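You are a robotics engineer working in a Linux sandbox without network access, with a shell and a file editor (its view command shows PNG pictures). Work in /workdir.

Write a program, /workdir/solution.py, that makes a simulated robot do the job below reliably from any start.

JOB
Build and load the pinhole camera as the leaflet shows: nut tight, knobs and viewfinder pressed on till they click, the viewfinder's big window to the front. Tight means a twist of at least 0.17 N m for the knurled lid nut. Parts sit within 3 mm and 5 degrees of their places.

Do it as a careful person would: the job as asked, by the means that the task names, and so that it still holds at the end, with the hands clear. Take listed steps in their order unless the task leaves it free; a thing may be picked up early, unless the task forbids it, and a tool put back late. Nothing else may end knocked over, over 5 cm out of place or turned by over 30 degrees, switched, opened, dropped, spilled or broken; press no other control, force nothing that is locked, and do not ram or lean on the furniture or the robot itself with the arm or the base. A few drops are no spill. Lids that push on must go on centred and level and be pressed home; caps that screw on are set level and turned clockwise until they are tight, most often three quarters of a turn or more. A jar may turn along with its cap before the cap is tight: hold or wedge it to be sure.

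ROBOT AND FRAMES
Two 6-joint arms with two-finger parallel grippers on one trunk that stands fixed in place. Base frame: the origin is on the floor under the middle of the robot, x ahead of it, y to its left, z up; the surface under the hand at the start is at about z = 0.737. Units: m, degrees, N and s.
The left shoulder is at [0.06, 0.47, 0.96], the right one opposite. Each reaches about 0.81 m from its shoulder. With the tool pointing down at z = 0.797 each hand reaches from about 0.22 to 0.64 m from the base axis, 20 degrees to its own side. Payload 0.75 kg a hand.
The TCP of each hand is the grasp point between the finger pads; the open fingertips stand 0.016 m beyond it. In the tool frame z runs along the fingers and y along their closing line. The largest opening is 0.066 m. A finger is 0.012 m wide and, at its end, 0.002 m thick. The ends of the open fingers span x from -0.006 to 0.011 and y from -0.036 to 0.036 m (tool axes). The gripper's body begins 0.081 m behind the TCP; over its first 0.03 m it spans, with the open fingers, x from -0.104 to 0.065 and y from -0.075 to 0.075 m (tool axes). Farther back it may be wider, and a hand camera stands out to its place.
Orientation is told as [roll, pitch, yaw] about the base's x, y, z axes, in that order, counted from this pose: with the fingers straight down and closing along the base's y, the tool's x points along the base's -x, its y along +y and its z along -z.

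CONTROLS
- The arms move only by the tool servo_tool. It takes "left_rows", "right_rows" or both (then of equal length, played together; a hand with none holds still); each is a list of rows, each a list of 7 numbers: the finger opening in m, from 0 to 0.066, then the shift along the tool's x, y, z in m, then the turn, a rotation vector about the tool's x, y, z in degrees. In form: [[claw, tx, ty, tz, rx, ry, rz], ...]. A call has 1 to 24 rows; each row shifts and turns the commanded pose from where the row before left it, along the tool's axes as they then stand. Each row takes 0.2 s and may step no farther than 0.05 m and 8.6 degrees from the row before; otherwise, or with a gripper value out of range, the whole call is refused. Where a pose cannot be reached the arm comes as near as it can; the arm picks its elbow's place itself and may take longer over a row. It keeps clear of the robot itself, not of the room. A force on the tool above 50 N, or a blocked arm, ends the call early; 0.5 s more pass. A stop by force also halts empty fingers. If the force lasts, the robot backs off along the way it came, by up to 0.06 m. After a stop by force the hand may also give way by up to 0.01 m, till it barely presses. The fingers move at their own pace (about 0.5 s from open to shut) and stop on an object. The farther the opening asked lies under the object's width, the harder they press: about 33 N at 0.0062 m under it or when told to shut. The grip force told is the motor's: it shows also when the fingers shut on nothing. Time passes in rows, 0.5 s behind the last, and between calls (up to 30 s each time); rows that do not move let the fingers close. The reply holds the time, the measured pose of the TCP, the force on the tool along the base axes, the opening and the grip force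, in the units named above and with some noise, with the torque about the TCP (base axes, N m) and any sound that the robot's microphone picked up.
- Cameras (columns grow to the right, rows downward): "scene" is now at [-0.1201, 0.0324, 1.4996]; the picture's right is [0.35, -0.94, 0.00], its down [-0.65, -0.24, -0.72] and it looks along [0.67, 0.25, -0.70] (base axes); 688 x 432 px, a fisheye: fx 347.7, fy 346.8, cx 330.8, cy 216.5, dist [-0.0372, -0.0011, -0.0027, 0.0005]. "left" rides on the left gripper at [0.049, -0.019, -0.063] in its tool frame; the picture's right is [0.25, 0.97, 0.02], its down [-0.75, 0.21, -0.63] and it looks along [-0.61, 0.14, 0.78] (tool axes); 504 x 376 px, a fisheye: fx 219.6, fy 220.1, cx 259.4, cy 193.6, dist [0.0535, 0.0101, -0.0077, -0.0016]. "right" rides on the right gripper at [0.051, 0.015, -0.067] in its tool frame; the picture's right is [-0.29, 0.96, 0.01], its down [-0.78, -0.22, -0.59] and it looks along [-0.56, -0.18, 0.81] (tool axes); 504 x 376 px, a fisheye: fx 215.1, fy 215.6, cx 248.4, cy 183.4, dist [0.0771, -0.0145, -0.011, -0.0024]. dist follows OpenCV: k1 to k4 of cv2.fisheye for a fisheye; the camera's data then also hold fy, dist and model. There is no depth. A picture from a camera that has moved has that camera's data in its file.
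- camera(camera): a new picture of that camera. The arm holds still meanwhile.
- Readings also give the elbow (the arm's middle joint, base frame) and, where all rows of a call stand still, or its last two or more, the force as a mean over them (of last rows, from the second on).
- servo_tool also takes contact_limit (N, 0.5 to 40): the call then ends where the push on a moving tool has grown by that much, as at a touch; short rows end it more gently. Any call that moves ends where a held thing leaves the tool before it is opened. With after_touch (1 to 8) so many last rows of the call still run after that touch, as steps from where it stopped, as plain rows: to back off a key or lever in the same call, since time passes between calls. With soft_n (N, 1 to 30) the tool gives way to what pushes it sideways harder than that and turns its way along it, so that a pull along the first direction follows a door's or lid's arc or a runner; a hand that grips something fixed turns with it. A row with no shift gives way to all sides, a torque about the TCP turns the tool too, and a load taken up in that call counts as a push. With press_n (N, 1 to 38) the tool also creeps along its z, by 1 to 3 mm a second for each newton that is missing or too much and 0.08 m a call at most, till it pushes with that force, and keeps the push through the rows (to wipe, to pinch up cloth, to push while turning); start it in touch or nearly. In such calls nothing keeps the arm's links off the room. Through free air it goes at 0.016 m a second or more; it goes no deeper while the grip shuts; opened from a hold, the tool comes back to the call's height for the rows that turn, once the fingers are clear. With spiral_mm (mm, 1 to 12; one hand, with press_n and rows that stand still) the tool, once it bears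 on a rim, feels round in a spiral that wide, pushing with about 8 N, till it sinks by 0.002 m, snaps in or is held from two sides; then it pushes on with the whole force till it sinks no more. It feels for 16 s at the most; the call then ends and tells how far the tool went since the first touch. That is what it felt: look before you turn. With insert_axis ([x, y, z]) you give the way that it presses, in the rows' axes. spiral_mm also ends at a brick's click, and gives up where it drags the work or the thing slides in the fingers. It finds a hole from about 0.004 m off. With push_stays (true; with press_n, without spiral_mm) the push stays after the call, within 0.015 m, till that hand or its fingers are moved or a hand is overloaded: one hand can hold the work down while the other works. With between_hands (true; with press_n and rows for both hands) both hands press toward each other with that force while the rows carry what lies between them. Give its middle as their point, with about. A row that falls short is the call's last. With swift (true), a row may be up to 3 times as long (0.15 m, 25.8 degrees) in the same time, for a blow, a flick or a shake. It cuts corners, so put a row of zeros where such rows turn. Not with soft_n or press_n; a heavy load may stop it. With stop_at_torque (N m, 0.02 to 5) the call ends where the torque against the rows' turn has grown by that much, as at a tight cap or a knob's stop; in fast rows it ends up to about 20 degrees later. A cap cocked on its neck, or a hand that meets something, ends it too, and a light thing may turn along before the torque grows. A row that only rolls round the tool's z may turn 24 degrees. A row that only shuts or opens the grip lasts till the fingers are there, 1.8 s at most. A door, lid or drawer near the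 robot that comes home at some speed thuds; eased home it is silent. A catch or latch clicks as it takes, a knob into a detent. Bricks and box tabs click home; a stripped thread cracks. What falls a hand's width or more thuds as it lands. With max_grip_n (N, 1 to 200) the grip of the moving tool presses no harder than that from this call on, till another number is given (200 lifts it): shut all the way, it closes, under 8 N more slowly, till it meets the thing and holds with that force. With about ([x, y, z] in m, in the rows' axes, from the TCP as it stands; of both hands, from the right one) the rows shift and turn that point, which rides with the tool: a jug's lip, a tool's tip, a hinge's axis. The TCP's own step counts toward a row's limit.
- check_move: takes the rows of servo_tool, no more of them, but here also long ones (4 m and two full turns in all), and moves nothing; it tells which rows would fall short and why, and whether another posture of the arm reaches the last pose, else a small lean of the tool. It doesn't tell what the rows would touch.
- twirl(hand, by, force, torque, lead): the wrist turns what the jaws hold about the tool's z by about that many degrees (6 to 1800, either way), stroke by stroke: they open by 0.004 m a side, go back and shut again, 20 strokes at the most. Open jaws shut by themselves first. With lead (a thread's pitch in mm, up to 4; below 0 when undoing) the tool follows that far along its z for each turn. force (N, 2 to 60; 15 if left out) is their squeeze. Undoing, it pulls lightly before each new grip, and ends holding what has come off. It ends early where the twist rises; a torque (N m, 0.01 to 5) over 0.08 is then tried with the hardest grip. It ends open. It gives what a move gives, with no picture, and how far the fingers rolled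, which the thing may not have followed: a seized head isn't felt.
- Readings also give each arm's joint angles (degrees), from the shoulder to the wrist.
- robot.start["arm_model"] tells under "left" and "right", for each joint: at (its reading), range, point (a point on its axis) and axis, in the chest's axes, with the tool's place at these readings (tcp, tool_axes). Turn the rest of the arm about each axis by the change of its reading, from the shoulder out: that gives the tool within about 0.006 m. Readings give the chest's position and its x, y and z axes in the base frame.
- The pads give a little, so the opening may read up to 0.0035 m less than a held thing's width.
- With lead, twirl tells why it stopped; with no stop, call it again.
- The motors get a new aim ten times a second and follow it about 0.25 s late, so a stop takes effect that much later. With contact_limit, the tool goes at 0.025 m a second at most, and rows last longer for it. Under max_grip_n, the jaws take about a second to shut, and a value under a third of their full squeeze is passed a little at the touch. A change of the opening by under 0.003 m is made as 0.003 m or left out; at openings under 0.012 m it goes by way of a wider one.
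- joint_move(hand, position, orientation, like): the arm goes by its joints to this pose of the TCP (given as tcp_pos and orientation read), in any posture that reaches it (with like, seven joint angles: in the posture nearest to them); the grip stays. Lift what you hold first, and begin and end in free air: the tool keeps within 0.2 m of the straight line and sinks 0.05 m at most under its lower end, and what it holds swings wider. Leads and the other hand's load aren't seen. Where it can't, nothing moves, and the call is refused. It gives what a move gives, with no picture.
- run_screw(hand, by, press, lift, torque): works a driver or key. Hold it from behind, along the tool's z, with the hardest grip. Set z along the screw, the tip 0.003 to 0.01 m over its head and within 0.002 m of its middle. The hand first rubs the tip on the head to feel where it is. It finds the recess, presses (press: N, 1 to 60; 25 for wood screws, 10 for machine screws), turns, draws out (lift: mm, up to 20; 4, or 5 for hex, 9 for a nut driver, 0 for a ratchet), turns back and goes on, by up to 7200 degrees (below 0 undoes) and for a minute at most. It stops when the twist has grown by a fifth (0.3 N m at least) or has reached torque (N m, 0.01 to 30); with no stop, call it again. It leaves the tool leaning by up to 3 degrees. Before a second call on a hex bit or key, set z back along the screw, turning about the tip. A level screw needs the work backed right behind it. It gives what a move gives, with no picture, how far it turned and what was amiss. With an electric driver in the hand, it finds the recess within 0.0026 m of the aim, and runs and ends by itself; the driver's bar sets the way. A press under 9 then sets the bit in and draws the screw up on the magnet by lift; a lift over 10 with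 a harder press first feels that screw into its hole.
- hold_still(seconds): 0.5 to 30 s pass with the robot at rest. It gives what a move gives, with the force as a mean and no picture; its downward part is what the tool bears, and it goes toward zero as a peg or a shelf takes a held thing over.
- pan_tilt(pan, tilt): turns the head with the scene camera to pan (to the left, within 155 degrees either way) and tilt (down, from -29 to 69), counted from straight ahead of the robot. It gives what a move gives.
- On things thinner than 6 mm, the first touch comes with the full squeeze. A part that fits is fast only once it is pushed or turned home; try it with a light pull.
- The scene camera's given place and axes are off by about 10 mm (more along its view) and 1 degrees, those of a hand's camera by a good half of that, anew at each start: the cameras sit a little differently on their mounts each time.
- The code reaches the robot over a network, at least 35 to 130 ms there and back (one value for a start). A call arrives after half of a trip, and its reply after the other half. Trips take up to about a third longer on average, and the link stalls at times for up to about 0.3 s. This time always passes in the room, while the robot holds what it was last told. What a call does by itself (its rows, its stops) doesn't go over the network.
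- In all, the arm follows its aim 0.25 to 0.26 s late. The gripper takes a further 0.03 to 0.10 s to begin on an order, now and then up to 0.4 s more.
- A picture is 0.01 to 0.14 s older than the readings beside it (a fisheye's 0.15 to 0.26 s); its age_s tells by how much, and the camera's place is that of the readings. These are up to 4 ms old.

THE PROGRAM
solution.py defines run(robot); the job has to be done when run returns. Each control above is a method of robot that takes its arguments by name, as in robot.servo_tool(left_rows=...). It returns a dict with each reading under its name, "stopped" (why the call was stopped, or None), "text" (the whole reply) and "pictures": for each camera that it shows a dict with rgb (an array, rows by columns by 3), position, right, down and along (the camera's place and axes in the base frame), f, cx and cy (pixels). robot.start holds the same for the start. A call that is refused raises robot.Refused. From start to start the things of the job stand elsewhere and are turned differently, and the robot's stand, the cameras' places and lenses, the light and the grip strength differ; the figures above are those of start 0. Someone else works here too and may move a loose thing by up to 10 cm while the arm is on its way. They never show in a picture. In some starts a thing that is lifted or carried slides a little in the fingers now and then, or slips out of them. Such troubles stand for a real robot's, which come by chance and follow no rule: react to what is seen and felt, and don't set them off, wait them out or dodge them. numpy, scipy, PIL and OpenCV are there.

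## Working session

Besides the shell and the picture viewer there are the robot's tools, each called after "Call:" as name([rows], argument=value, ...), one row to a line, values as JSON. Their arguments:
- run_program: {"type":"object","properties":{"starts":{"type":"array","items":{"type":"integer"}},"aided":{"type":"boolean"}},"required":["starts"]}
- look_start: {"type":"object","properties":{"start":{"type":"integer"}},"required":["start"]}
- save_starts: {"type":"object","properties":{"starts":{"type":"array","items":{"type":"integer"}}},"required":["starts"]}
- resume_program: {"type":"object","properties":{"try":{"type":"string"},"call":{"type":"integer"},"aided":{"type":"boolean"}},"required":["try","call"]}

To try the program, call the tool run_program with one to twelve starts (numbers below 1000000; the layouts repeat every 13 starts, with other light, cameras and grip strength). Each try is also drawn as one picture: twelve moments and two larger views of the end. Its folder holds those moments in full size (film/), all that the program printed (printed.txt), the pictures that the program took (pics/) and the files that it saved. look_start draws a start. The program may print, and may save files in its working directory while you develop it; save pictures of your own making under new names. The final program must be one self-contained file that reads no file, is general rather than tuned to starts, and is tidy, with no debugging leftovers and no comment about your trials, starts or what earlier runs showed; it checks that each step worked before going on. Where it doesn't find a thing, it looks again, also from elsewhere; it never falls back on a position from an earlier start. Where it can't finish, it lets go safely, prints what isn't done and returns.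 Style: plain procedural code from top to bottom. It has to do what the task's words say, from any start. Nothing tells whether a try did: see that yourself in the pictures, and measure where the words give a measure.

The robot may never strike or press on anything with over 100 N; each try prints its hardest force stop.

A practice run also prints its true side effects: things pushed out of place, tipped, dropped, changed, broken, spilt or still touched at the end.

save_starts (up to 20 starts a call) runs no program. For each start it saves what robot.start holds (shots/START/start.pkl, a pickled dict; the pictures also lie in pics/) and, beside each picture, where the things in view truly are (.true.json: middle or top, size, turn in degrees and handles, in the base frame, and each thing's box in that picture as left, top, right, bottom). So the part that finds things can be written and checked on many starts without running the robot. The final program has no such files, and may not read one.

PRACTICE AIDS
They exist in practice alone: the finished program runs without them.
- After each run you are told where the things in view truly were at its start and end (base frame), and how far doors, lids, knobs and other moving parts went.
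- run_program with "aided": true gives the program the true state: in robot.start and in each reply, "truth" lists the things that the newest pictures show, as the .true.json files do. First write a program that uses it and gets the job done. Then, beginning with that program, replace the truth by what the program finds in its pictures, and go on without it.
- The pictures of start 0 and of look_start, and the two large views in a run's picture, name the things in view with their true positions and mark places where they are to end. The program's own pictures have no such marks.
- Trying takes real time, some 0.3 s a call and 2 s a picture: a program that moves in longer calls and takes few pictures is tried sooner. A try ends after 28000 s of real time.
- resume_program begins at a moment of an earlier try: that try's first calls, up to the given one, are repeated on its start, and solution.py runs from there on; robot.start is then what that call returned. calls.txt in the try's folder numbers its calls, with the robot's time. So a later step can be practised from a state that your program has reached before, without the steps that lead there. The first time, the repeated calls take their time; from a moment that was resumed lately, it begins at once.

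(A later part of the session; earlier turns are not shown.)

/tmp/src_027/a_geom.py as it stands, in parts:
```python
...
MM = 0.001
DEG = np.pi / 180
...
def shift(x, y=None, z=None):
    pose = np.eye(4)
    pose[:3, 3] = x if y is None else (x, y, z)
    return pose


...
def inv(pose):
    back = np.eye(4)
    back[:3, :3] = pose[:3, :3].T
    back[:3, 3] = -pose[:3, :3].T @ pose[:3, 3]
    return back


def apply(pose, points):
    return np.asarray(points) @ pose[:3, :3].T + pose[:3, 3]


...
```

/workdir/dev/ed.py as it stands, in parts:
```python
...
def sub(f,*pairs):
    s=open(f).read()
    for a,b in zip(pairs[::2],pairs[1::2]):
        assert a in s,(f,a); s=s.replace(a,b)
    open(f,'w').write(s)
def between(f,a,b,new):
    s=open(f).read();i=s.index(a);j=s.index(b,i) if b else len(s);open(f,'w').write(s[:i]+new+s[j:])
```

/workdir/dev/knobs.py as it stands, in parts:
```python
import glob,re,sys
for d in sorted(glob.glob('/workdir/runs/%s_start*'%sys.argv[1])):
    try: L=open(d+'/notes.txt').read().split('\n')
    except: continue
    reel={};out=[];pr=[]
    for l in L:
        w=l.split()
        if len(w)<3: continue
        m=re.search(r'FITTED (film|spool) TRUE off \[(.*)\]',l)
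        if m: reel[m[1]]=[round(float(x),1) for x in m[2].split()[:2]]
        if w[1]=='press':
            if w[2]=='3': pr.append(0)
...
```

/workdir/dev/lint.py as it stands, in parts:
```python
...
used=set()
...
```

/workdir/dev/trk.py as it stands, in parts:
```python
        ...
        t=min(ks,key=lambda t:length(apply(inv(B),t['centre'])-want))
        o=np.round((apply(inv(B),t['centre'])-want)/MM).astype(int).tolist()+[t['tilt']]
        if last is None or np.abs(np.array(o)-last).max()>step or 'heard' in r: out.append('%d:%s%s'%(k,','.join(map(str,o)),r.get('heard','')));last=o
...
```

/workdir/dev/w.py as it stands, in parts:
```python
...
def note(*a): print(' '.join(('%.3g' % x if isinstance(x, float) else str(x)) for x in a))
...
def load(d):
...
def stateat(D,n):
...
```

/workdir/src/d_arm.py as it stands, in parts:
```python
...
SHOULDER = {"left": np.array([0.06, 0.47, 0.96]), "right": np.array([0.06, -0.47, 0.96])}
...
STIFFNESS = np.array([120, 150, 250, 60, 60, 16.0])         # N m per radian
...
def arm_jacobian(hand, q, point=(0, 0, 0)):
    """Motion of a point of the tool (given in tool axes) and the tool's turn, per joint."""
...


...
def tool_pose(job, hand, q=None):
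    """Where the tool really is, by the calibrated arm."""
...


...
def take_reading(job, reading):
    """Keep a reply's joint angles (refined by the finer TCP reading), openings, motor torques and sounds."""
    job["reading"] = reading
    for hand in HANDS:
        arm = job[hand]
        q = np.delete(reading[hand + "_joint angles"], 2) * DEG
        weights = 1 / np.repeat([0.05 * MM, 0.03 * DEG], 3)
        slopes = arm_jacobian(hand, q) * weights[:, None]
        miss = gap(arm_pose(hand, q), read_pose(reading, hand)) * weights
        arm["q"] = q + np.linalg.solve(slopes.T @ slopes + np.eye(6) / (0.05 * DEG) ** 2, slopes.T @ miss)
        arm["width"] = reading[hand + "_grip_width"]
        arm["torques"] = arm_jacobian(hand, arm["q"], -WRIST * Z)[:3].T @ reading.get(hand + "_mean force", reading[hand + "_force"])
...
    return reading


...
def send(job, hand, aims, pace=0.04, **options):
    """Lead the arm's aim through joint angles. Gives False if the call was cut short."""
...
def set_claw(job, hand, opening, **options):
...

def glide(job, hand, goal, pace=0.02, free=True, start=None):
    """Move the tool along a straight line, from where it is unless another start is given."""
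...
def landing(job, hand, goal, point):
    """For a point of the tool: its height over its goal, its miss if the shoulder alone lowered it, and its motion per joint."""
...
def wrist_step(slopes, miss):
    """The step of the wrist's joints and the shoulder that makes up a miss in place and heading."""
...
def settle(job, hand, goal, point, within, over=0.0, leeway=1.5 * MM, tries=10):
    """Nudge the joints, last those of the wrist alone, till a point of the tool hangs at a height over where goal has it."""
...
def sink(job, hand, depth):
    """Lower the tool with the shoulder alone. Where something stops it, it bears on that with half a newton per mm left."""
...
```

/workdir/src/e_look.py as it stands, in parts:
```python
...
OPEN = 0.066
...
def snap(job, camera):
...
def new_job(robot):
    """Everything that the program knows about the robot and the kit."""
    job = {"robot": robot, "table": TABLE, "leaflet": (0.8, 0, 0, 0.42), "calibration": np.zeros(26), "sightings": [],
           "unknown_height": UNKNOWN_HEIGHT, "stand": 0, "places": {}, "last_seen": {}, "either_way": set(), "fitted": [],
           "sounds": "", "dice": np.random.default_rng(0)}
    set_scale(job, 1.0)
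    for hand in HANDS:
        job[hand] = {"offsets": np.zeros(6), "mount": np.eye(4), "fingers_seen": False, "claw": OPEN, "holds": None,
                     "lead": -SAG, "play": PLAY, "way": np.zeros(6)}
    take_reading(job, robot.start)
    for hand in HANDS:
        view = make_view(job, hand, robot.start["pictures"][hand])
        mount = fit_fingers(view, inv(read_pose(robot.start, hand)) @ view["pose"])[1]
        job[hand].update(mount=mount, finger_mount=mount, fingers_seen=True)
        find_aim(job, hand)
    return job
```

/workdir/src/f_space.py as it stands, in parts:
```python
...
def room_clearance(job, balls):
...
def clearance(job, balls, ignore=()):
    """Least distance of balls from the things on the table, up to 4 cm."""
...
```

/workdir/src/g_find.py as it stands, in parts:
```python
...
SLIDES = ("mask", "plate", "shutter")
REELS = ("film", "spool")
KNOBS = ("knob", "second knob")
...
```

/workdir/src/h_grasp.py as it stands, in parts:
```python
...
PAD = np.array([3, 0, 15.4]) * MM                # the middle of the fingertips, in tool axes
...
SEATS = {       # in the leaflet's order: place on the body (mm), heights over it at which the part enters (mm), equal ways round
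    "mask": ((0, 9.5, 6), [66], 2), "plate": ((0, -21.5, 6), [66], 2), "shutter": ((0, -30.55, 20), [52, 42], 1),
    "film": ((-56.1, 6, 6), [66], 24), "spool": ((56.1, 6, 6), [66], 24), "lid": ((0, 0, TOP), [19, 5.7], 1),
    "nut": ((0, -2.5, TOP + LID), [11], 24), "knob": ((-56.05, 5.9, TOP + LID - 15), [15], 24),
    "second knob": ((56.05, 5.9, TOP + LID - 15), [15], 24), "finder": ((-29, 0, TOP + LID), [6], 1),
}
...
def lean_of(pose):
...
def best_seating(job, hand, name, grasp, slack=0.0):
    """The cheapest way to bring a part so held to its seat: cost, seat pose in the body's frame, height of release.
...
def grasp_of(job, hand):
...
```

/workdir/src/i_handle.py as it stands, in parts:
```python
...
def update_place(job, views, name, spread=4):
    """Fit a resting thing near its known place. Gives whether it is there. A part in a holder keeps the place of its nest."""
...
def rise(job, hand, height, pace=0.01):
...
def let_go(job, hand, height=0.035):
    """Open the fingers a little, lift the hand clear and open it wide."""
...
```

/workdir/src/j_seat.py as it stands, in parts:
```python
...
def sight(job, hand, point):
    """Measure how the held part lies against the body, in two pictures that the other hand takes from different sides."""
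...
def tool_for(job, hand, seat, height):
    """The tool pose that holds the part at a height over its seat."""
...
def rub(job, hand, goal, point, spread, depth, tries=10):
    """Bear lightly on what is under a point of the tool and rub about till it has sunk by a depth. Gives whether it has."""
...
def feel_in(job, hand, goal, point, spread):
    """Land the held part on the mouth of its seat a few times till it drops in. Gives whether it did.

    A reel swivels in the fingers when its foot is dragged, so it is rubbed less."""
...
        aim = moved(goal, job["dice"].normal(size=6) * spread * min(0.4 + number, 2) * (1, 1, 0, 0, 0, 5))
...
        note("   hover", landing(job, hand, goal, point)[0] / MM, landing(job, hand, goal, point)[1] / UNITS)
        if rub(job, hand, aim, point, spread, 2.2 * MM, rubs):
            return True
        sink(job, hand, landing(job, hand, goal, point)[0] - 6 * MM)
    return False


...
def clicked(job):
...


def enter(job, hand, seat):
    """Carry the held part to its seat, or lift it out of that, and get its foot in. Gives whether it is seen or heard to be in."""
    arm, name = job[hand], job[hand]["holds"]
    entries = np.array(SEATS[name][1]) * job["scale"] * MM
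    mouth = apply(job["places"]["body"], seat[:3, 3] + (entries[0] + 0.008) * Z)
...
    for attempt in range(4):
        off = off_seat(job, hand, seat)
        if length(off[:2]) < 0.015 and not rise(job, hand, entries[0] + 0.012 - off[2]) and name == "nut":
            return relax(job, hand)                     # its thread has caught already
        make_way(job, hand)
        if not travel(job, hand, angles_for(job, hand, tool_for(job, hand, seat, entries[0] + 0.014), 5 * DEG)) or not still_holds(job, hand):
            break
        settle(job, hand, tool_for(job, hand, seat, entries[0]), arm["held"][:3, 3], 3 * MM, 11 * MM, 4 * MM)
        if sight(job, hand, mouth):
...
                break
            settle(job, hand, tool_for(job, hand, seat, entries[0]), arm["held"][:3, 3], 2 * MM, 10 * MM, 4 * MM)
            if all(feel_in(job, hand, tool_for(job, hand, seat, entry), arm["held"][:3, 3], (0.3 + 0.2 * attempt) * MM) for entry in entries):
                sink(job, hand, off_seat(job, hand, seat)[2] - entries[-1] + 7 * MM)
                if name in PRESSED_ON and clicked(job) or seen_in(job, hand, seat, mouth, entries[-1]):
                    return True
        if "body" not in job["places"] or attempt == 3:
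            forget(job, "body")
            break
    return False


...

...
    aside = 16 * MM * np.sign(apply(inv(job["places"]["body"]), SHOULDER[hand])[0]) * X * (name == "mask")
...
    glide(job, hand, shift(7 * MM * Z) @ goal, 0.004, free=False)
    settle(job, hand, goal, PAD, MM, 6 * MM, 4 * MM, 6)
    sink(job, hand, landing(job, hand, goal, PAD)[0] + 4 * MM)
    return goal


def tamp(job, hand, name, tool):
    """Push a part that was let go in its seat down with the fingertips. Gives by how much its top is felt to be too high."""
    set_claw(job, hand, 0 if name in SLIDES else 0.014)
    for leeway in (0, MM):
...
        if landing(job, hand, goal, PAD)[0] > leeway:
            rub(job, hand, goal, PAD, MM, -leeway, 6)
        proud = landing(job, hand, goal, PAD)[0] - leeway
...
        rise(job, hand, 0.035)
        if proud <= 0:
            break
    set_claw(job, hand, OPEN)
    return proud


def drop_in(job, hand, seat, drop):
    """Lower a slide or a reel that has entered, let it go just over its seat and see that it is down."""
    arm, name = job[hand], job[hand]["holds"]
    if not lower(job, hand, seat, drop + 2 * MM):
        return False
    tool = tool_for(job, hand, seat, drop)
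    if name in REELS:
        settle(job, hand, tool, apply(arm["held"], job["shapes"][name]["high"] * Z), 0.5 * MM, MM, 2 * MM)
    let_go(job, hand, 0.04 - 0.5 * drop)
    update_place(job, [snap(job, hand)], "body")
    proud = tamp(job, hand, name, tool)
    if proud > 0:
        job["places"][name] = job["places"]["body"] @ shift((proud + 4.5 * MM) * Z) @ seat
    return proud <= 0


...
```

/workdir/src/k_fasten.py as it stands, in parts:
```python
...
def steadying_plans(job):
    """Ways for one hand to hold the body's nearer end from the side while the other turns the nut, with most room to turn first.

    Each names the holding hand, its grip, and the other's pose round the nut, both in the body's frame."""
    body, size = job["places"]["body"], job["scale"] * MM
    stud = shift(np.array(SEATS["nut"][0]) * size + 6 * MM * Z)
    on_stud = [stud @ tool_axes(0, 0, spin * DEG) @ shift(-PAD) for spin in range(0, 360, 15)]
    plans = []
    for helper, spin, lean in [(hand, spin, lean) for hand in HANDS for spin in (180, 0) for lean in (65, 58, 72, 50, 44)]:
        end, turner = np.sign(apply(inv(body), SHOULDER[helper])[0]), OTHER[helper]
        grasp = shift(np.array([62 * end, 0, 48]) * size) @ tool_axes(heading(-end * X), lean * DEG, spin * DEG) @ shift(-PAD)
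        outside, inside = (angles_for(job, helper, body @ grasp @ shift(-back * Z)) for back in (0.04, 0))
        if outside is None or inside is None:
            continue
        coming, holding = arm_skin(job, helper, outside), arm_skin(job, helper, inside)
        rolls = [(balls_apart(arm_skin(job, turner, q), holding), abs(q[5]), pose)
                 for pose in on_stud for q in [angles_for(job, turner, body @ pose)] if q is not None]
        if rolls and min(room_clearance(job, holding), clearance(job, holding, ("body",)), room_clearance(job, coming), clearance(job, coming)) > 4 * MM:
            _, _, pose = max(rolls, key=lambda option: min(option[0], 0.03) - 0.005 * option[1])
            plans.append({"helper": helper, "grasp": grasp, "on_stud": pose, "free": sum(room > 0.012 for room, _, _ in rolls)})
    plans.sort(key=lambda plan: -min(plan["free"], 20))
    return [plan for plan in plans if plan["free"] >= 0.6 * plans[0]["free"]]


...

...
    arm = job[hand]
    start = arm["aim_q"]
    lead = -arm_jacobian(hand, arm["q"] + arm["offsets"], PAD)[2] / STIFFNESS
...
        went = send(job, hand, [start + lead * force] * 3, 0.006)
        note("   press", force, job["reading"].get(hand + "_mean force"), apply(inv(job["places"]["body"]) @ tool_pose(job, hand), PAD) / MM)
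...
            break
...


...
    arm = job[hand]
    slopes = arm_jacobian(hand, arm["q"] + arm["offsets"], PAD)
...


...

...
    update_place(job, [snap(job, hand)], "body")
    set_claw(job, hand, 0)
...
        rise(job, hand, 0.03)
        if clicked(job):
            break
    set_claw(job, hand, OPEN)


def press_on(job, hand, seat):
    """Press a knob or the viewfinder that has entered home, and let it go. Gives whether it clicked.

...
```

```bash
cd /workdir && cat > /tmp/e.py <<'EOF'
exec(open('/workdir/dev/ed.py').read())
sub('src/d_arm.py','job["sounds"] += [reading["heard"]] if "heard" in reading else []','job["sounds"] += reading.get("heard", "")')
sub('src/e_look.py','"sounds": []','"sounds": ""')
sub('src/j_seat.py','job["sounds"] = []','job["sounds"] = ""',
'''    return any(word in sound for sound in job["sounds"] for word in ("snap", "click"))''',
'''    """Whether the part in work has been heard to click home, and not to pop out since."""
    return max(job["sounds"].rfind("snap"), job["sounds"].rfind("click")) > job["sounds"].rfind("pop")''',
'(5, 2) if job[hand]["holds"] in REELS else (3, 8)','XXX',
'''    landings, rubs = XXX
    for number in range(landings):''','''    rubs = 2 if job[hand]["holds"] in REELS else 8
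    for number in range(3):''',
'so it is rubbed less and landed more often.','so it is rubbed less.',
'settle(job, hand, aim, point, 0.5 * MM, 6 * MM, 3 * MM, 12)','settle(job, hand, aim, point, 0.5 * MM, 6 * MM, 3 * MM, 18)',
'''        if sight(job, hand, mouth):
            settle''','''        if sight(job, hand, mouth):
            if best_seating(job, hand, name, grasp_of(job, hand), 5 * DEG)[1] is None:
                break
            settle''')
between('src/j_seat.py','def tamp','def drop_in','''def touch_top(job, hand, name, tool):
    """Set the fingertips lightly on a part that was let go in its seat. Gives their pose if the part were just too high."""
    top = np.array(SEATS[name][0]) * job["scale"] * MM + (job["shapes"][name]["high"] + 3.5 * MM) * Z
    aside = 16 * MM * np.sign(apply(inv(job["places"]["body"]), SHOULDER[hand])[0]) * X * (name == "mask")
    lowest = PAD - 5 * MM * np.clip(6 * tool[2, 0], -1, 1) * X
    goal = shift(apply(job["places"]["body"], top + aside) - apply(tool, lowest)) @ tool
    glide(job, hand, shift(7 * MM * Z) @ goal, 0.004, free=False)
    settle(job, hand, goal, PAD, MM, 6 * MM, 4 * MM, 6)
    sink(job, hand, landing(job, hand, goal, PAD)[0] + 4 * MM)
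    return goal


def tamp(job, hand, name, tool):
    """Push a part that was let go in its seat down with the fingertips. Gives by how much its top is felt to be too high."""
    set_claw(job, hand, 0 if name in SLIDES else 0.014)
    for leeway in (0, MM):
        goal = touch_top(job, hand, name, tool)
        if landing(job, hand, goal, PAD)[0] > leeway:
            rub(job, hand, goal, PAD, MM, -leeway, 6)
        proud = landing(job, hand, goal, PAD)[0] - leeway
        note("  tamp", proud / MM)
        rise(job, hand, 0.035)
        if proud <= 0:
            break
    set_claw(job, hand, OPEN)
    return proud


''')
between('src/k_fasten.py','def press(job',None,'''def press(job, hand, most):
    """Push straight down with the fingertips, harder and harder, till something clicks or a force is read. Then ease off."""
    arm = job[hand]
    start = arm["aim_q"]
    lead = -arm_jacobian(hand, arm["q"] + arm["offsets"], PAD)[2] / STIFFNESS
    for force in range(3, most + 6, 3):
        went = send(job, hand, [start + lead * force] * 3, 0.006)
        note("   press", force, job["reading"].get(hand + "_mean force"), apply(inv(job["places"]["body"]) @ tool_pose(job, hand), PAD) / MM)
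        if clicked(job) or not went or job["reading"][hand + "_mean force"][2] > most:
            break
    send(job, hand, [start + lead] * 3, 0.006)


def stir(job, hand, radius):
    """Lead the fingertips twice round a small circle, on whatever they bear on."""
    arm = job[hand]
    slopes = arm_jacobian(hand, arm["q"] + arm["offsets"], PAD)
    ring = [wrist_step(slopes, np.array([np.cos(a), np.sin(a), -0.5, 0, 0, 0]) * radius) for a in np.linspace(0, 4 * np.pi, 19)]
    send(job, hand, [arm["aim_q"] + step for step in ring + [0, 0]], 0.004)


def poke(job, hand, name, tool):
    """Press on the top of a part that stands in its seat, with shut fingers, till it clicks or as hard as any fit needs.

    A knob that doesn't click may stand on the rim of its reel's socket; rocking it works its foot in."""
    update_place(job, [snap(job, hand)], "body")
    set_claw(job, hand, 0)
    for attempt in range(3):
        touch_top(job, hand, name, tool)
        if attempt and name in KNOBS:
            stir(job, hand, (1.5 + attempt) * MM)
        press(job, hand, 41)
        rise(job, hand, 0.03)
        if clicked(job):
            break
    set_claw(job, hand, OPEN)


def press_on(job, hand, seat):
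    """Press a knob or the viewfinder that has entered home, and let it go. Gives whether it clicked.

    It is pressed in the grip only as hard as the pads hold it without sliding."""
    name, tool = job[hand]["holds"], tool_for(job, hand, seat, 3 * MM)
    rub(job, hand, tool, job[hand]["held"][:3, 3], 0.4 * MM, 0, 5)
    press(job, hand, 18)
    let_go(job, hand)
    if not clicked(job):
        poke(job, hand, name, tool)
    if not clicked(job):
        job["places"][name] = job["places"]["body"] @ shift(2.5 * MM * Z) @ seat
    return clicked(job)
''')
sub('src/k_fasten.py','min(room_clearance(job, coming), clearance(job, coming)) > 5 * MM','min(room_clearance(job, holding), clearance(job, holding, ("body",)), room_clearance(job, coming), clearance(job, coming)) > 4 * MM')
EOF
python3 /tmp/e.py; python3 build.py dev; python3 dev/lint.py; cat > dev/t_steady.py <<'EOF'
exec(open('/workdir/dev/w.py').read())
for d in sorted(glob.glob('/workdir/runs/%s_*'%sys.argv[1])):
    D=pickle.load(open(d+'/dev.pkl','rb'))
    n=[int(l.split()[0]) for l in D['notes'] if 'FITTED nut' in l]
    if not n: continue
    job=stateat(D,n[0]);t=time.time()
    P=steadying_plans(job)
    print(d[-2:],np.round(job['places']['body'][:2,3]/MM),' '.join('%s%d%s:%d'%(p['helper'][0],round(lean_of(p['grasp'])/DEG),'ud'[int(p['grasp'][2,0]>0)],p['free']) for p in P))
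EOF
sed -i "s/job.setdefault('sounds',\[\])/job['sounds']='';job.setdefault('last_seen',{});job.setdefault('either_way',set())/" dev/w.py; python3 dev/t_steady.py '02[89]'
```

```text
2715 lines
unused {'true_pose', 'run'} | long lines 9 | lines 2715
39 [333.  -5.] r58d:23 r50d:21 r65u:20 r72u:23 r58u:18 l50d:16
40 [329.   4.] r58d:22 r72u:22 r65u:19
41 [327.   7.] r58d:23 r65u:20 r72u:23 r58u:18 r50d:17
43 [324.   3.] l58d:22 r58d:23 r65u:20 r72u:23 r58u:18 l58u:17 r50d:14
44 [318.  -7.] r65u:18 r58d:14 r50d:11
45 [324.   9.] r58d:22 r72u:22 r65u:19 r58u:17
46 [330.   1.] r58d:23 r65u:20 r72u:23 r58u:18 l50d:16 r50d:15
47 [325.   7.] r65u:19
48 [328.  -3.] r58d:22 r72u:22 r65u:18
50 [264.  -4.] r58d:22 r65u:19
42 [329.   2.] l58d:22 r58d:22 r65u:19 l50d:14
44 [324.   5.] r65u:19 r58d:16 l50d:12 r50d:12
45 [327.  11.] r58d:22 r72u:22 r65u:19 r58u:17
48 [327.   0.] r58d:22 r72u:22 r65u:18
50 [327.   5.] r58d:22 r65u:20 l50d:14
51 [324.  -4.] r58d:22 r50d:22 r72u:22 r65u:19 r58u:14
52 [325.   5.] r58d:23 r50d:21 r65u:20 r72u:23 r58u:18
53 [326.   4.] r58d:23 r65u:20 r72u:23
56 [333.  -3.] l50d:23 r58d:22 r72u:22 r50d:19 r65u:19 r58u:17
62 [332.  -4.] r58d:22 r72u:22 r65u:19
```

Call:
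run_program(starts=[44,48,54,59,62,55,57,58,60,61,63,64], aided=true)

```text
start 44: the program ran to its end; ended at 2134 s after 1039 calls; force stops 0; side effects: none; picture: runs/031_start44/film.png
truly, at the start (base frame, m): pinhole camera body middle [0.56, 0.028, 0.785], turned -1.0 degrees; film roll middle [0.657, 0.125, 0.771], turned 71.0 degrees; empty spool middle [0.416, 0.113, 0.771], turned -15.0 degrees; frame mask middle [0.571, 0.314, 0.776], turned -120.0 degrees; pinhole plate middle [0.536, 0.335, 0.776], turned -120.0 degrees; shutter slide middle [0.5, 0.356, 0.778], turned 60.0 degrees; camera lid middle [0.6, -0.241, 0.748], turned -105.0 degrees; knurled lid nut middle [0.548, -0.058, 0.747], turned 126.0 degrees; winding knob middle [0.468, -0.189, 0.758], turned 21.0 degrees; winding knob middle [0.485, -0.228, 0.758], turned -78.0 degrees; viewfinder middle [0.542, 0.123, 0.751], turned 15.0 degrees; knob holder middle [0.477, -0.208, 0.75], turned -67.0 degrees; slide holder middle [0.535, 0.336, 0.749], turned -120.0 degrees
truly, at the end (base frame, m): pinhole camera body middle [0.319, 0.0, 0.785], turned -76.0 degrees; shutter slide middle [0.292, -0.007, 0.793], turned -76.0 degrees; camera lid middle [0.323, 0.001, 0.817], turned -76.0 degrees; knurled lid nut middle [0.32, 0.0, 0.824], turned 169.0 degrees; winding knob middle [0.316, 0.055, 0.818], turned -37.0 degrees; winding knob middle [0.342, -0.05, 0.818], turned -54.0 degrees; viewfinder middle [0.317, 0.028, 0.828], turned -79.0 degrees
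The camera is built and loaded.

start 48: the program ran to its end; ended at 2357 s after 1217 calls; force stops 0; side effects: none; picture: runs/031_start48/film.png
truly, at the start (base frame, m): pinhole camera body middle [0.577, 0.067, 0.792], turned -20.0 degrees; film roll middle [0.645, 0.188, 0.777], turned -105.0 degrees; empty spool middle [0.568, -0.254, 0.777], turned -175.0 degrees; frame mask middle [0.614, 0.342, 0.782], turned 91.0 degrees; pinhole plate middle [0.572, 0.341, 0.782], turned -89.0 degrees; shutter slide middle [0.526, 0.341, 0.784], turned -89.0 degrees; camera lid middle [0.679, -0.237, 0.754], turned 113.0 degrees; knurled lid nut middle [0.528, -0.158, 0.753], turned -16.0 degrees; winding knob middle [0.448, -0.196, 0.765], turned 169.0 degrees; winding knob middle [0.436, -0.237, 0.765], turned 30.0 degrees; viewfinder middle [0.454, 0.042, 0.758], turned 73.0 degrees; knob holder middle [0.442, -0.217, 0.756], turned -107.0 degrees; slide holder middle [0.571, 0.341, 0.755], turned -89.0 degrees
truly, at the end (base frame, m): pinhole camera body middle [0.319, -0.011, 0.792], turned -74.0 degrees; shutter slide middle [0.292, -0.019, 0.8], turned -74.0 degrees; camera lid middle [0.322, -0.01, 0.824], turned -74.0 degrees; knurled lid nut middle [0.32, -0.011, 0.831], turned -149.0 degrees; winding knob middle [0.313, 0.044, 0.825], turned 156.0 degrees; winding knob middle [0.342, -0.061, 0.825], turned 66.0 degrees; viewfinder middle [0.315, 0.017, 0.835], turned -73.0 degrees
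The camera is built and loaded.

start 54: the program ran to its end; ended at 2156 s after 1057 calls; force stops 0; side effects: none; picture: runs/031_start54/film.png
truly, at the start (base frame, m): pinhole camera body middle [0.434, -0.195, 0.797], turned -56.0 degrees; film roll middle [0.557, 0.422, 0.782], turned -116.0 degrees; empty spool middle [0.488, 0.138, 0.782], turned 10.0 degrees; frame mask middle [0.472, 0.257, 0.787], turned 89.0 degrees; pinhole plate middle [0.424, 0.257, 0.787], turned -91.0 degrees; shutter slide middle [0.376, 0.258, 0.789], turned -91.0 degrees; camera lid middle [0.661, -0.184, 0.756], turned -74.0 degrees; winding knob middle [0.399, -0.04, 0.764], turned 165.0 degrees; winding knob middle [0.563, -0.215, 0.768], turned -94.0 degrees; viewfinder middle [0.554, 0.18, 0.76], turned 40.0 degrees; knob holder middle [0.557, -0.192, 0.758], turned -75.0 degrees; slide holder middle [0.426, 0.257, 0.757], turned -91.0 degrees
truly, at the end (base frame, m): pinhole camera body middle [0.335, -0.001, 0.797], turned -75.0 degrees; shutter slide middle [0.305, -0.008, 0.806], turned -75.0 degrees; camera lid middle [0.338, -0.001, 0.833], turned -75.0 degrees; knurled lid nut middle [0.336, -0.001, 0.84], turned -83.0 degrees; winding knob middle [0.33, 0.058, 0.834], turned 152.0 degrees; winding knob middle [0.36, -0.056, 0.834], turned -63.0 degrees; viewfinder middle [0.331, 0.029, 0.845], turned -67.0 degrees
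The camera is built and loaded.

start 59: the program ran to its end; ended at 2078 s after 838 calls; force stops 5, the hardest at 50 N; side effects: none; picture: runs/031_start59/film.png
truly, at the start (base frame, m): pinhole camera body middle [0.572, 0.004, 0.791], turned -166.0 degrees; film roll middle [0.487, -0.278, 0.775], turned 73.0 degrees; empty spool middle [0.665, 0.129, 0.775], turned -80.0 degrees; frame mask middle [0.546, 0.324, 0.781], turned 91.0 degrees; pinhole plate middle [0.497, 0.323, 0.781], turned -89.0 degrees; shutter slide middle [0.449, 0.322, 0.783], turned -89.0 degrees; camera lid middle [0.384, -0.082, 0.75], turned -163.0 degrees; knurled lid nut middle [0.56, -0.111, 0.749], turned -178.0 degrees; winding knob middle [0.55, -0.193, 0.762], turned 73.0 degrees; winding knob middle [0.561, -0.239, 0.762], turned 167.0 degrees; viewfinder middle [0.483, 0.234, 0.754], turned 164.0 degrees; slide holder middle [0.499, 0.323, 0.751], turned -89.0 degrees; knob holder middle [0.556, -0.216, 0.752], turned -76.0 degrees
truly, at the end (base frame, m): pinhole camera body middle [0.318, 0.029, 0.791], turned -61.0 degrees; film roll middle [0.299, 0.088, 0.782], turned 157.0 degrees; empty spool middle [0.665, 0.129, 0.775], turned -80.0 degrees; shutter slide middle [0.291, 0.014, 0.8], turned -61.0 degrees; camera lid middle [0.383, -0.198, 0.75], turned -133.0 degrees; knurled lid nut middle [0.56, -0.111, 0.749], turned -178.0 degrees; winding knob middle [0.55, -0.193, 0.762], turned 73.0 degrees; winding knob middle [0.561, -0.239, 0.762], turned 167.0 degrees; viewfinder middle [0.483, 0.234, 0.754], turned 164.0 degrees; slide holder middle [0.502, 0.322, 0.751], turned -89.0 degrees; camera leaflet middle [0.866, 0.075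, 0.881], turned -96.0 degrees

start 62: the program ran to its end; ended at 2350 s after 1248 calls; force stops 0; side effects: none; picture: runs/031_start62/film.png
truly, at the start (base frame, m): pinhole camera body middle [0.541, 0.093, 0.796], turned 27.0 degrees; film roll middle [0.434, -0.296, 0.781], turned -48.0 degrees; empty spool middle [0.408, 0.137, 0.781], turned 92.0 degrees; frame mask middle [0.514, 0.291, 0.786], turned 64.0 degrees; pinhole plate middle [0.473, 0.312, 0.786], turned -116.0 degrees; shutter slide middle [0.432, 0.332, 0.788], turned -116.0 degrees; camera lid middle [0.656, -0.265, 0.757], turned 52.0 degrees; knurled lid nut middle [0.461, -0.06, 0.756], turned 67.0 degrees; winding knob middle [0.474, -0.158, 0.768], turned 180.0 degrees; winding knob middle [0.454, -0.198, 0.768], turned -121.0 degrees; knob holder middle [0.464, -0.178, 0.759], turned -117.0 degrees; slide holder middle [0.474, 0.311, 0.758], turned -116.0 degrees
truly, at the end (base frame, m): pinhole camera body middle [0.324, 0.005, 0.796], turned -77.0 degrees; shutter slide middle [0.296, -0.001, 0.804], turned -77.0 degrees; camera lid middle [0.329, 0.006, 0.83], turned -77.0 degrees; knurled lid nut middle [0.326, 0.005, 0.837], turned 126.0 degrees; winding knob middle [0.347, -0.048, 0.831], turned -155.0 degrees; winding knob middle [0.322, 0.063, 0.831], turned -127.0 degrees; viewfinder middle [0.322, 0.034, 0.841], turned -76.0 degrees
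The camera is built and loaded.

start 55: the program ran to its end; ended at 2476 s after 1268 calls; force stops 1, the hardest at 50 N; side effects: none; picture: runs/031_start55/film.png
truly, at the start (base frame, m): pinhole camera body middle [0.583, 0.104, 0.795], turned 177.0 degrees; film roll middle [0.395, -0.006, 0.78], turned 176.0 degrees; empty spool middle [0.568, -0.056, 0.78], turned 156.0 degrees; frame mask middle [0.445, 0.289, 0.785], turned 93.0 degrees; pinhole plate middle [0.4, 0.286, 0.785], turned -87.0 degrees; shutter slide middle [0.354, 0.283, 0.787], turned -87.0 degrees; camera lid middle [0.381, -0.195, 0.756], turned -69.0 degrees; knurled lid nut middle [0.544, -0.017, 0.755], turned 89.0 degrees; winding knob middle [0.55, -0.219, 0.763], turned -130.0 degrees; winding knob middle [0.642, -0.202, 0.767], turned 179.0 degrees; viewfinder middle [0.523, 0.192, 0.76], turned -165.0 degrees; slide holder middle [0.401, 0.286, 0.757], turned -87.0 degrees; knob holder middle [0.627, -0.185, 0.758], turned -48.0 degrees
truly, at the end (base frame, m): pinhole camera body middle [0.319, -0.002, 0.795], turned -75.0 degrees; shutter slide middle [0.291, -0.009, 0.804], turned -75.0 degrees; camera lid middle [0.323, -0.001, 0.829], turned -75.0 degrees; knurled lid nut middle [0.321, -0.001, 0.836], turned -139.0 degrees; winding knob middle [0.314, 0.055, 0.83], turned 98.0 degrees; winding knob middle [0.343, -0.054, 0.83], turned -146.0 degrees; viewfinder middle [0.315, 0.027, 0.84], turned -73.0 degrees; slide holder middle [0.4, 0.287, 0.757], turned -87.0 degrees
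The camera is built and loaded.

start 57: the program ran to its end; ended at 1765 s after 884 calls; force stops 0; side effects: none; picture: runs/031_start57/film.png
truly, at the start (base frame, m): pinhole camera body middle [0.56, 0.027, 0.785], turned -1.0 degrees; film roll middle [0.657, 0.125, 0.771], turned 71.0 degrees; empty spool middle [0.416, 0.112, 0.771], turned -15.0 degrees; frame mask middle [0.572, 0.314, 0.776], turned -120.0 degrees; pinhole plate middle [0.536, 0.335, 0.776], turned -120.0 degrees; shutter slide middle [0.5, 0.356, 0.778], turned 60.0 degrees; camera lid middle [0.6, -0.241, 0.748], turned -105.0 degrees; knurled lid nut middle [0.548, -0.058, 0.747], turned 126.0 degrees; winding knob middle [0.468, -0.189, 0.758], turned 21.0 degrees; winding knob middle [0.485, -0.228, 0.758], turned -78.0 degrees; viewfinder middle [0.542, 0.122, 0.751], turned 15.0 degrees; knob holder middle [0.476, -0.209, 0.75], turned -67.0 degrees; slide holder middle [0.535, 0.336, 0.749], turned -120.0 degrees
truly, at the end (base frame, m): pinhole camera body middle [0.316, 0.009, 0.785], turned -78.0 degrees; shutter slide middle [0.289, 0.004, 0.793], turned -78.0 degrees; camera lid middle [0.32, 0.01, 0.817], turned -78.0 degrees; knurled lid nut middle [0.318, 0.01, 0.824], turned -155.0 degrees; winding knob middle [0.337, -0.041, 0.818], turned 42.0 degrees; winding knob middle [0.315, 0.064, 0.818], turned 46.0 degrees; viewfinder middle [0.314, 0.038, 0.828], turned -78.0 degrees
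The camera is built and loaded.

start 58: the program ran to its end; ended at 2328 s after 1231 calls; force stops 0; side effects: none; picture: runs/031_start58/film.png
truly, at the start (base frame, m): pinhole camera body middle [0.499, 0.166, 0.788], turned 109.0 degrees; film roll middle [0.732, 0.355, 0.773], turned -72.0 degrees; empty spool middle [0.722, -0.263, 0.773], turned -102.0 degrees; frame mask middle [0.5, 0.384, 0.778], turned 120.0 degrees; pinhole plate middle [0.461, 0.361, 0.778], turned -60.0 degrees; shutter slide middle [0.417, 0.336, 0.78], turned -60.0 degrees; camera lid middle [0.632, 0.118, 0.748], turned 114.0 degrees; knurled lid nut middle [0.463, -0.053, 0.747], turned 46.0 degrees; winding knob middle [0.538, -0.191, 0.759], turned 62.0 degrees; winding knob middle [0.561, -0.232, 0.759], turned 1.0 degrees; viewfinder middle [0.624, 0.285, 0.752], turned 36.0 degrees; knob holder middle [0.549, -0.212, 0.75], turned -61.0 degrees; slide holder middle [0.46, 0.361, 0.749], turned -60.0 degrees
truly, at the end (base frame, m): pinhole camera body middle [0.331, -0.003, 0.788], turned -75.0 degrees; shutter slide middle [0.301, -0.01, 0.797], turned -75.0 degrees; camera lid middle [0.335, -0.002, 0.823], turned -75.0 degrees; knurled lid nut middle [0.332, -0.003, 0.831], turned -107.0 degrees; winding knob middle [0.326, 0.056, 0.825], turned -180.0 degrees; winding knob middle [0.356, -0.058, 0.825], turned 30.0 degrees; viewfinder middle [0.327, 0.027, 0.836], turned -74.0 degrees; slide holder middle [0.46, 0.36, 0.749], turned -59.0 degrees
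The camera is built and loaded.

start 60: the program ran to its end; ended at 1193 s after 428 calls; force stops 0; side effects: none; picture: runs/031_start60/film.png
truly, at the start (base frame, m): pinhole camera body middle [0.595, 0.1, 0.776], turned -89.0 degrees; film roll middle [0.563, 0.273, 0.762], turned 139.0 degrees; empty spool middle [0.529, 0.353, 0.762], turned -170.0 degrees; frame mask middle [0.474, 0.384, 0.767], turned 82.0 degrees; pinhole plate middle [0.429, 0.39, 0.767], turned -98.0 degrees; shutter slide middle [0.385, 0.396, 0.769], turned -98.0 degrees; camera lid middle [0.556, -0.261, 0.738], turned -21.0 degrees; knurled lid nut middle [0.455, 0.027, 0.737], turned -101.0 degrees; winding knob middle [0.596, -0.116, 0.745], turned 1.0 degrees; winding knob middle [0.401, -0.204, 0.749], turned -11.0 degrees; viewfinder middle [0.657, 0.236, 0.741], turned 150.0 degrees; slide holder middle [0.431, 0.39, 0.739], turned -98.0 degrees; knob holder middle [0.41, -0.184, 0.74], turned -114.0 degrees
truly, at the end (base frame, m): pinhole camera body middle [0.327, -0.002, 0.776], turned -75.0 degrees; film roll middle [0.563, 0.273, 0.762], turned 139.0 degrees; empty spool middle [0.529, 0.353, 0.762], turned -170.0 degrees; frame mask middle [0.331, -0.003, 0.815], turned 69.0 degrees; pinhole plate middle [0.429, 0.39, 0.767], turned -98.0 degrees; shutter slide middle [0.385, 0.396, 0.769], turned -98.0 degrees; camera lid middle [0.556, -0.261, 0.738], turned -21.0 degrees; knurled lid nut middle [0.455, 0.027, 0.737], turned -101.0 degrees; winding knob middle [0.596, -0.116, 0.745], turned 1.0 degrees; winding knob middle [0.401, -0.204, 0.749], turned -11.0 degrees; viewfinder middle [0.657, 0.236, 0.741], turned 150.0 degrees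; slide holder middle [0.43, 0.39, 0.739], turned -98.0 degrees

start 61: the program ran to its end; ended at 2166 s after 1159 calls; force stops 0; side effects: none; picture: runs/031_start61/film.png
truly, at the start (base frame, m): pinhole camera body middle [0.577, 0.067, 0.792], turned -20.0 degrees; film roll middle [0.645, 0.188, 0.777], turned -105.0 degrees; empty spool middle [0.568, -0.254, 0.777], turned -175.0 degrees; frame mask middle [0.614, 0.342, 0.782], turned 91.0 degrees; pinhole plate middle [0.572, 0.341, 0.782], turned -89.0 degrees; shutter slide middle [0.526, 0.341, 0.784], turned -89.0 degrees; camera lid middle [0.679, -0.237, 0.754], turned 113.0 degrees; knurled lid nut middle [0.528, -0.158, 0.753], turned -16.0 degrees; winding knob middle [0.448, -0.196, 0.765], turned 169.0 degrees; winding knob middle [0.436, -0.237, 0.765], turned 30.0 degrees; viewfinder middle [0.454, 0.042, 0.758], turned 73.0 degrees; knob holder middle [0.442, -0.217, 0.756], turned -107.0 degrees
truly, at the end (base frame, m): pinhole camera body middle [0.319, 0.004, 0.792], turned -76.0 degrees; shutter slide middle [0.292, -0.003, 0.8], turned -76.0 degrees; camera lid middle [0.322, 0.005, 0.824], turned -76.0 degrees; knurled lid nut middle [0.32, 0.004, 0.831], turned -24.0 degrees; winding knob middle [0.315, 0.059, 0.825], turned 151.0 degrees; winding knob middle [0.341, -0.046, 0.825], turned 60.0 degrees; viewfinder middle [0.315, 0.033, 0.835], turned -78.0 degrees
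The camera is built and loaded.

start 63: the program ran to its end; ended at 2392 s after 1175 calls; force stops 0; side effects: none; picture: runs/031_start63/film.png
truly, at the start (base frame, m): pinhole camera body middle [0.435, -0.299, 0.786], turned 92.0 degrees; film roll middle [0.381, 0.046, 0.771], turned -98.0 degrees; empty spool middle [0.517, -0.105, 0.771], turned -12.0 degrees; frame mask middle [0.559, 0.207, 0.776], turned 90.0 degrees; pinhole plate middle [0.513, 0.207, 0.776], turned -90.0 degrees; shutter slide middle [0.468, 0.207, 0.778], turned -92.0 degrees; camera lid middle [0.755, -0.321, 0.747], turned 21.0 degrees; knurled lid nut middle [0.664, -0.168, 0.746], turned -51.0 degrees; winding knob middle [0.532, -0.293, 0.754], turned -50.0 degrees; winding knob middle [0.509, -0.385, 0.758], turned 170.0 degrees; viewfinder middle [0.614, 0.104, 0.751], turned -10.0 degrees; slide holder middle [0.515, 0.207, 0.748], turned -90.0 degrees; knob holder middle [0.514, -0.364, 0.749], turned -102.0 degrees
truly, at the end (base frame, m): pinhole camera body middle [0.323, 0.006, 0.786], turned -77.0 degrees; shutter slide middle [0.295, -0.001, 0.795], turned -77.0 degrees; camera lid middle [0.327, 0.006, 0.82], turned -77.0 degrees; knurled lid nut middle [0.325, 0.006, 0.827], turned -83.0 degrees; winding knob middle [0.32, 0.062, 0.821], turned 120.0 degrees; winding knob middle [0.345, -0.047, 0.821], turned -151.0 degrees; viewfinder middle [0.321, 0.035, 0.831], turned -77.0 degrees
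The camera is built and loaded.

start 64: the program ran to its end; ended at 2693 s after 1306 calls; force stops 1, the hardest at 50 N; side effects: none; picture: runs/031_start64/film.png
truly, at the start (base frame, m): pinhole camera body middle [0.452, -0.083, 0.791], turned -7.0 degrees; film roll middle [0.625, -0.181, 0.776], turned 51.0 degrees; empty spool middle [0.557, 0.209, 0.776], turned 126.0 degrees; frame mask middle [0.454, 0.227, 0.781], turned 149.0 degrees; pinhole plate middle [0.431, 0.189, 0.781], turned -31.0 degrees; shutter slide middle [0.408, 0.151, 0.783], turned 149.0 degrees; camera lid middle [0.702, -0.287, 0.751], turned -67.0 degrees; knurled lid nut middle [0.636, -0.096, 0.75], turned -52.0 degrees; winding knob middle [0.568, -0.293, 0.763], turned 69.0 degrees; winding knob middle [0.602, -0.323, 0.763], turned -93.0 degrees; viewfinder middle [0.532, 0.096, 0.755], turned -166.0 degrees; slide holder middle [0.431, 0.188, 0.752], turned -31.0 degrees; knob holder middle [0.585, -0.308, 0.753], turned -42.0 degrees
truly, at the end (base frame, m): pinhole camera body middle [0.328, -0.001, 0.791], turned -77.0 degrees; shutter slide middle [0.299, -0.007, 0.8], turned -77.0 degrees; camera lid middle [0.332, 0.0, 0.826], turned -76.0 degrees; knurled lid nut middle [0.33, 0.0, 0.833], turned -148.0 degrees; winding knob middle [0.324, 0.058, 0.827], turned 162.0 degrees; winding knob middle [0.352, -0.055, 0.827], turned -52.0 degrees; viewfinder middle [0.325, 0.029, 0.838], turned -76.0 degrees
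The camera is built and loaded.
```

```bash
cd /workdir && ./s 031; python3 dev/knobs.py 031
```

```text
44: survey@72 move:to@72 fseee MASK@271 fse PLATE@334 fse SHUTTER@405 fse FILM@459 fse SPOOL@515 fse LID@565 fse NUT@612 //// TIGHT:T,z0.61 fse KNOB@883 fsee KNOB@966 fse FINDER@1038 END@1039 | The camera is built and loaded
48: survey@80[WRONG shutter 6 mm -179 deg] move:to@80 fseee MASK@256 fse PLATE@316 fse SHUTTER@377 fse FILM@453 fse SPOOL@531 f move:lid@531 f 564LEFT STRAINED:right@565 LOST:lid@565 survey@590 fsee LID@674 fse NUT@720 ///// TIGHT:T,z0.49 fse KNOB@1085 fse KNOB@1154 fse FINDER@1216 END@1217 | The camera is built and loaded
54: survey@79[WRONG shutter 8 mm 178 deg] move:second@79 move:to@105 fse MASK@224 fse PLATE@275 fse SHUTTER@337 fse STRAINED:left@382 FILM@393 fse SPOOL@451 f move:lid@451 fse LID@524 f move:nut@524 fse NUT@586 ///// TIGHT:T,z0.57 fs meeting:0.871@849 se KNOB@891 ffse KNOB@969 fse FINDER@1056!![1, 0, 0] y8 t0 END@1057 | The camera is built and loaded
55: survey@87[WRONG shutter 8 mm 179 deg] move:film@87 move:to@105 118FORCE STRAINED:left@119 move:to@139 fse MASK@253 fse PLATE@301 fse SHUTTER@385 fsese FILM@491 fse SPOOL@604 fsee LID@714 f move:nut@714 724LEFT STRAINED:right@725 LOST:nut@725 survey@753 f move:nut@753 STRAINED:right@770 fse NUT@814 ///// TIGHT:T,z0.86 fs meeting:0.608@1083 se KNOB@1123 fse KNOB@1189 fse FINDER@1267 END@1268 | The camera is built and loaded
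57: survey@72 move:to@72 fse MASK@186 fse PLATE@238 fse SHUTTER@320 fse FILM@385 fse SPOOL@444 fse LID@493 fse NUT@537 //// TIGHT:T,z0.75 fse KNOB@782 fse KNOB@833 fse FINDER@883 END@884 | The camera is built and loaded
58: survey@79[   WRONG shutter 9 mm -178 deg ] move:to@79 fseee MASK@257 fse PLATE@318 fse SHUTTER@406 fse FILM@471 fse STRAINED:right@537 SPOOL@553 f move:lid@553 fse LID@631 fse NUT@684 TIGHT:F,z4.22 ///// TIGHT:T,z1.22 fsee KNOB@1114 fse KNOB@1172 fse FINDER@1230 END@1231 | The camera is built and loaded
59: survey@83[WRONG shutter 10 mm 179 deg WRONG finder 6 mm -178 deg] move:lid@83 move:to@102 121{'stopped in row 11 (right hand)': 'the arm was blocked; the commanded pose is n STRAINED:right@122 123FORCE STRAINED:right@124 125{'stopped in row 14 (right hand)': 'the arm was blocked; the commanded pose is n STRAINED:right@126 127FORCE STRAINED:right@128 129FORCE STRAINED:right@130 131{'stopped in row 15 (right hand)': 'the arm was blocked; the commanded pose is n STRAINED:right@132 133FORCE STRAINED:right@134 135FORCE STRAINED:right@136 137{'stopped in row 13 (right hand)': 'the arm was blocked; the commanded pose is n STRAINED:right@138 move:to@173 forget:body@178 survey@197[WRONG shutter 10 mm 179 deg WRONG finder 6 mm -178 deg] move:to@197 fse MASK@309 fse PLATE@373 fse SHUTTER@450 fse STRAINED:right@517 f forget:film@546 survey@605[film] [WRONG finder 6 mm -178 deg WRONG body 24 mm -15 deg] survey@659[film] [WRONG finder 6 mm -178 deg WRONG body 24 mm -15 deg] survey@720[film] [WRONG finder 6 mm -178 deg WRONG body 24 mm -15 deg] survey@779[film] [WRONG finder 6 mm -178 deg WRONG body 24 mm -15 deg] survey@838[film] [WRONG finder 6 mm -178 deg WRONG body 24 mm -15 deg] END@838 | 
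60: survey@88[WRONG shutter 5 mm 179 deg WRONG finder 0 mm 177 deg] move:to@88 fs 168LEFT STRAINED:left@169 LOST:mask@169 survey@220[mask] [WRONG shutter 7 mm -179 deg WRONG finder 0 mm 177 deg] survey@276[mask] [WRONG shutter 5 mm 179 deg WRONG finder 0 mm 177 deg] survey@325[mask] [WRONG shutter 6 mm 179 deg WRONG finder 0 mm 177 deg] survey@376[mask] [WRONG shutter 5 mm 179 deg WRONG finder 0 mm 177 deg] survey@428[mask] [WRONG shutter 5 mm -179 deg WRONG finder 0 mm 177 deg] END@428 | 
61: survey@74[WRONG shutter 8 mm -179 deg] move:to@74 fse MASK@231 fse PLATE@285 fse SHUTTER@360 fse FILM@426 fse SPOOL@493 f move:lid@493 fse LID@554 fse NUT@605 //// TIGHT:T,z0.34 fse KNOB@1034 fse KNOB@1098 fse FINDER@1158 END@1159 | The camera is built and loaded
62: survey@79[WRONG shutter 10 mm 179 deg] move:to@79 move:to@138 fse MASK@220 fse PLATE@293 fse SHUTTER@368 fssfse FILM@535 fse SPOOL@604 fse LID@660 fse NUT@713 ///// TIGHT:T,z0.55 fse KNOB@1067 fse KNOB@1140 f move:finder@1145 f move:finder@1172 fse FINDER@1247 END@1248 | The camera is built and loaded
63: survey@114[WRONG shutter 4 mm -178 deg] move:film@114 move:to@132 fse MASK@254 fse PLATE@306 fse SHUTTER@387 fse FILM@444 fse SPOOL@543 f move:lid@543 fs 576LEFT STRAINED:right@577 LOST:lid@577 survey@600 fse LID@644 f move:nut@644 fse NUT@711 ///// TIGHT:T,z0.82 fs meeting:0.688@954 se KNOB@1025 fse KNOB@1102 f move:finder@1108 fse FINDER@1174 END@1175 | The camera is built and loaded
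64: survey@76[WRONG finder 8 mm -179 deg] move:to@76 97LEFT STRAINED:right@98 LOST:body@98 survey@121[WRONG finder 8 mm -179 deg] move:to@121 fse MASK@244 fse PLATE@302 fse SHUTTER@384 fse FILM@452 fse SPOOL@521 f move:lid@521 fseeee LID@712 f move:nut@712 fse NUT@773 ///// TIGHT:T,z0.64 fse 1096FORCE fse KNOB@1180 fse KNOB@1244 fse FINDER@1305 END@1306 | The camera is built and loaded
031_44 k[1.4,-0.7][12,9] s[1.6,0.4][9,18] f[12,12]
031_48 k[-1.2,1.0][6] s[-0.2,1.8][9,24] f[9,18]
031_54 k[-0.8,0.4][9] s[-0.8,1.6][12] f[12,18]
031_55 k[-0.6,-2.0][9] s[0.7,1.6][6] f[12,18]
031_57 k[-0.8,-0.2][6] s[-1.1,1.2][6] f[12]
031_58 k[-1.3,-1.6][6] s[1.6,1.3][12,9] f[9]
031_61 k[-0.1,-0.2][9,9] s[0.2,-0.7][9,12] f[9]
031_62 k[-1.2,1.2][9] s[-0.9,0.6][12,9] f[9,12]
031_63 k[0.3,0.8][12,18] s[-1.9,-1.1][12,15] f[18]
031_64 k[-1.2,0.3][12,24,24,27,12,18] s[0.2,-0.1][9,15] f[9,15]
```

```bash
cd /workdir && sed -i "s/.tolist()+\[t\['tilt'\]\]/.tolist()+[t['tilt']]+([int((t['yaw']-heading(B[:,0])\/DEG+180.5)%360-180)] if part in('finder','lid','mask') else [])/" dev/trk.py; for s in 54 44 48 55 62 64; do n=$(grep "FITTED finder" runs/031_start$s/notes.txt | cut -d' ' -f1); python3 dev/trk.py 031_$s finder $((n-40)) $n; done; ./n 031_54 1010 1056 | cut -c1-100
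```

```text
1.061 1016:0,-1,10,3,0 1017:0,-1,10,2,0 1018:1,0,10,2,0 1019:1,0,2,3,0 1020:1,0,1,3,0 1035:1,0,1,0,7 1042:1,0,1,1,8 1043:1,0,1,0,8 1048:1,0,1,1,8 1052:1,0,0,0,8snap
0.96 998:0,0,19,1,0 1000:3,0,20,1,0 1001:3,2,12,1,0 1002:1,1,10,2,0 1004:0,1,5,2,0 1005:0,0,2,2,0 1018:0,0,1,3,0 1020:0,0,2,3,0 1021:0,1,2,0,-2 1031:0,1,2,1,-2 1032:0,1,1,1,-2 1033:0,0,1,1,-2 1034:0,1,0,0,-2snap
0.963 1176:-1,-1,21,1,0 1180:0,0,17,1,0 1181:1,0,15,1,1 1182:1,-1,14,1,1 1183:2,-1,13,1,0 1184:1,-1,5,1,0 1185:0,-1,3,2,1 1186:0,-1,2,2,2 1190:0,-1,2,2,1 1197:0,-1,1,2,1 1200:0,0,1,0,1 1208:0,-1,1,0,1 1210:0,-1,1,2,1 1211:1,-1,1,3,1 1212:0,0,0,0,1snap
1.003 1227:2,-1,6,2,0 1228:0,1,5,2,1 1229:0,0,4,2,0 1230:0,1,4,2,0 1231:0,1,2,3,0 1235:0,0,2,3,0 1243:0,0,1,3,0 1245:0,0,2,3,0 1246:0,0,2,0,2 1260:0,0,1,0,2 1263:0,0,0,0,2snap
1.011 1207:2,0,16,2,1 1214:1,2,14,2,0 1215:3,1,13,2,1 1216:2,1,13,2,1 1217:1,0,5,3,1 1218:0,0,1,3,0 1219:1,1,1,3,0 1230:1,1,0,3,0 1232:1,1,1,3,0 1233:0,0,1,3,0 1234:0,1,1,0,1 1239:0,1,0,0,1 1240:1,1,0,1,1 1241:1,2,0,2,1 1242:1,1,0,3,1 1243:1,1,-1,0,1snap
1.034 1265:1,2,21,0,1 1266:1,2,20,0,1 1271:2,0,19,1,1 1272:1,0,15,0,1 1273:0,0,1,1,1 1286:0,0,1,1,0 1287:0,1,1,1,1 1288:0,0,1,0,1 1298:0,0,1,1,1 1300:0,0,1,2,1 1301:0,0,0,0,1snap
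1018 hover 3.37 [0.4 -0.2 0 -0.5 -0.1 -0.1]
1019 rub -4.59 [-0.2 0.8 -0.1] -2.47
1026 sight 3 0.708 [0.5 -0.1 0.1 -0.2 1.1 0]
1026 entered [-0.5 0.1 1.3 0.1 1.8 0.1] 6.36
1029 rub -1.87 [-0.3 0 -0.1] -2.9
1030 press 3 [-9.6 13.7 5.4] [-29.5 0.3 92.8]
1031 press 6 [-9.5 14.2 10.7] [-29.4 0.3 92.6]
1032 press 9 [-2.9 4.3 17.7] [-29.3 0.3 92.5]
1033 press 12 [-1.9 2.1 22.3] [-29.2 0.3 92.3]
1038 place body 0.83 410 [0.1 0 0.3] [-0.2 0.2 -0.1]
1047 press 3 [-5.5 8.7 9.9] [-31.9 -0.3 109.9]
1048 press 6 [-5.5 9.4 14.1] [-31.8 -0.2 109.9]
1049 press 9 [3.5 -4.9 20.8] [-31.5 -0.3 109.8]
1050 press 12 [-9.8 16.9 20.3] [-31.5 -0.2 109.7]
1051 press 15 [-6.5 10.4 26.1] [-31.1 -0.1 109.6]
1052 REPLY servo_tool {'heard': 'snap'}
1052 press 18 [-7.2 10.8 30.1] [-32 -0.1 108.8]
1056 place body 0.808 478 [0.1 -0.6 -0.4] [-0.1 0.2 0]
1056 FITTED finder TRUE off [0.8 -0.3 0.3] yaw 8 tilt 0
```

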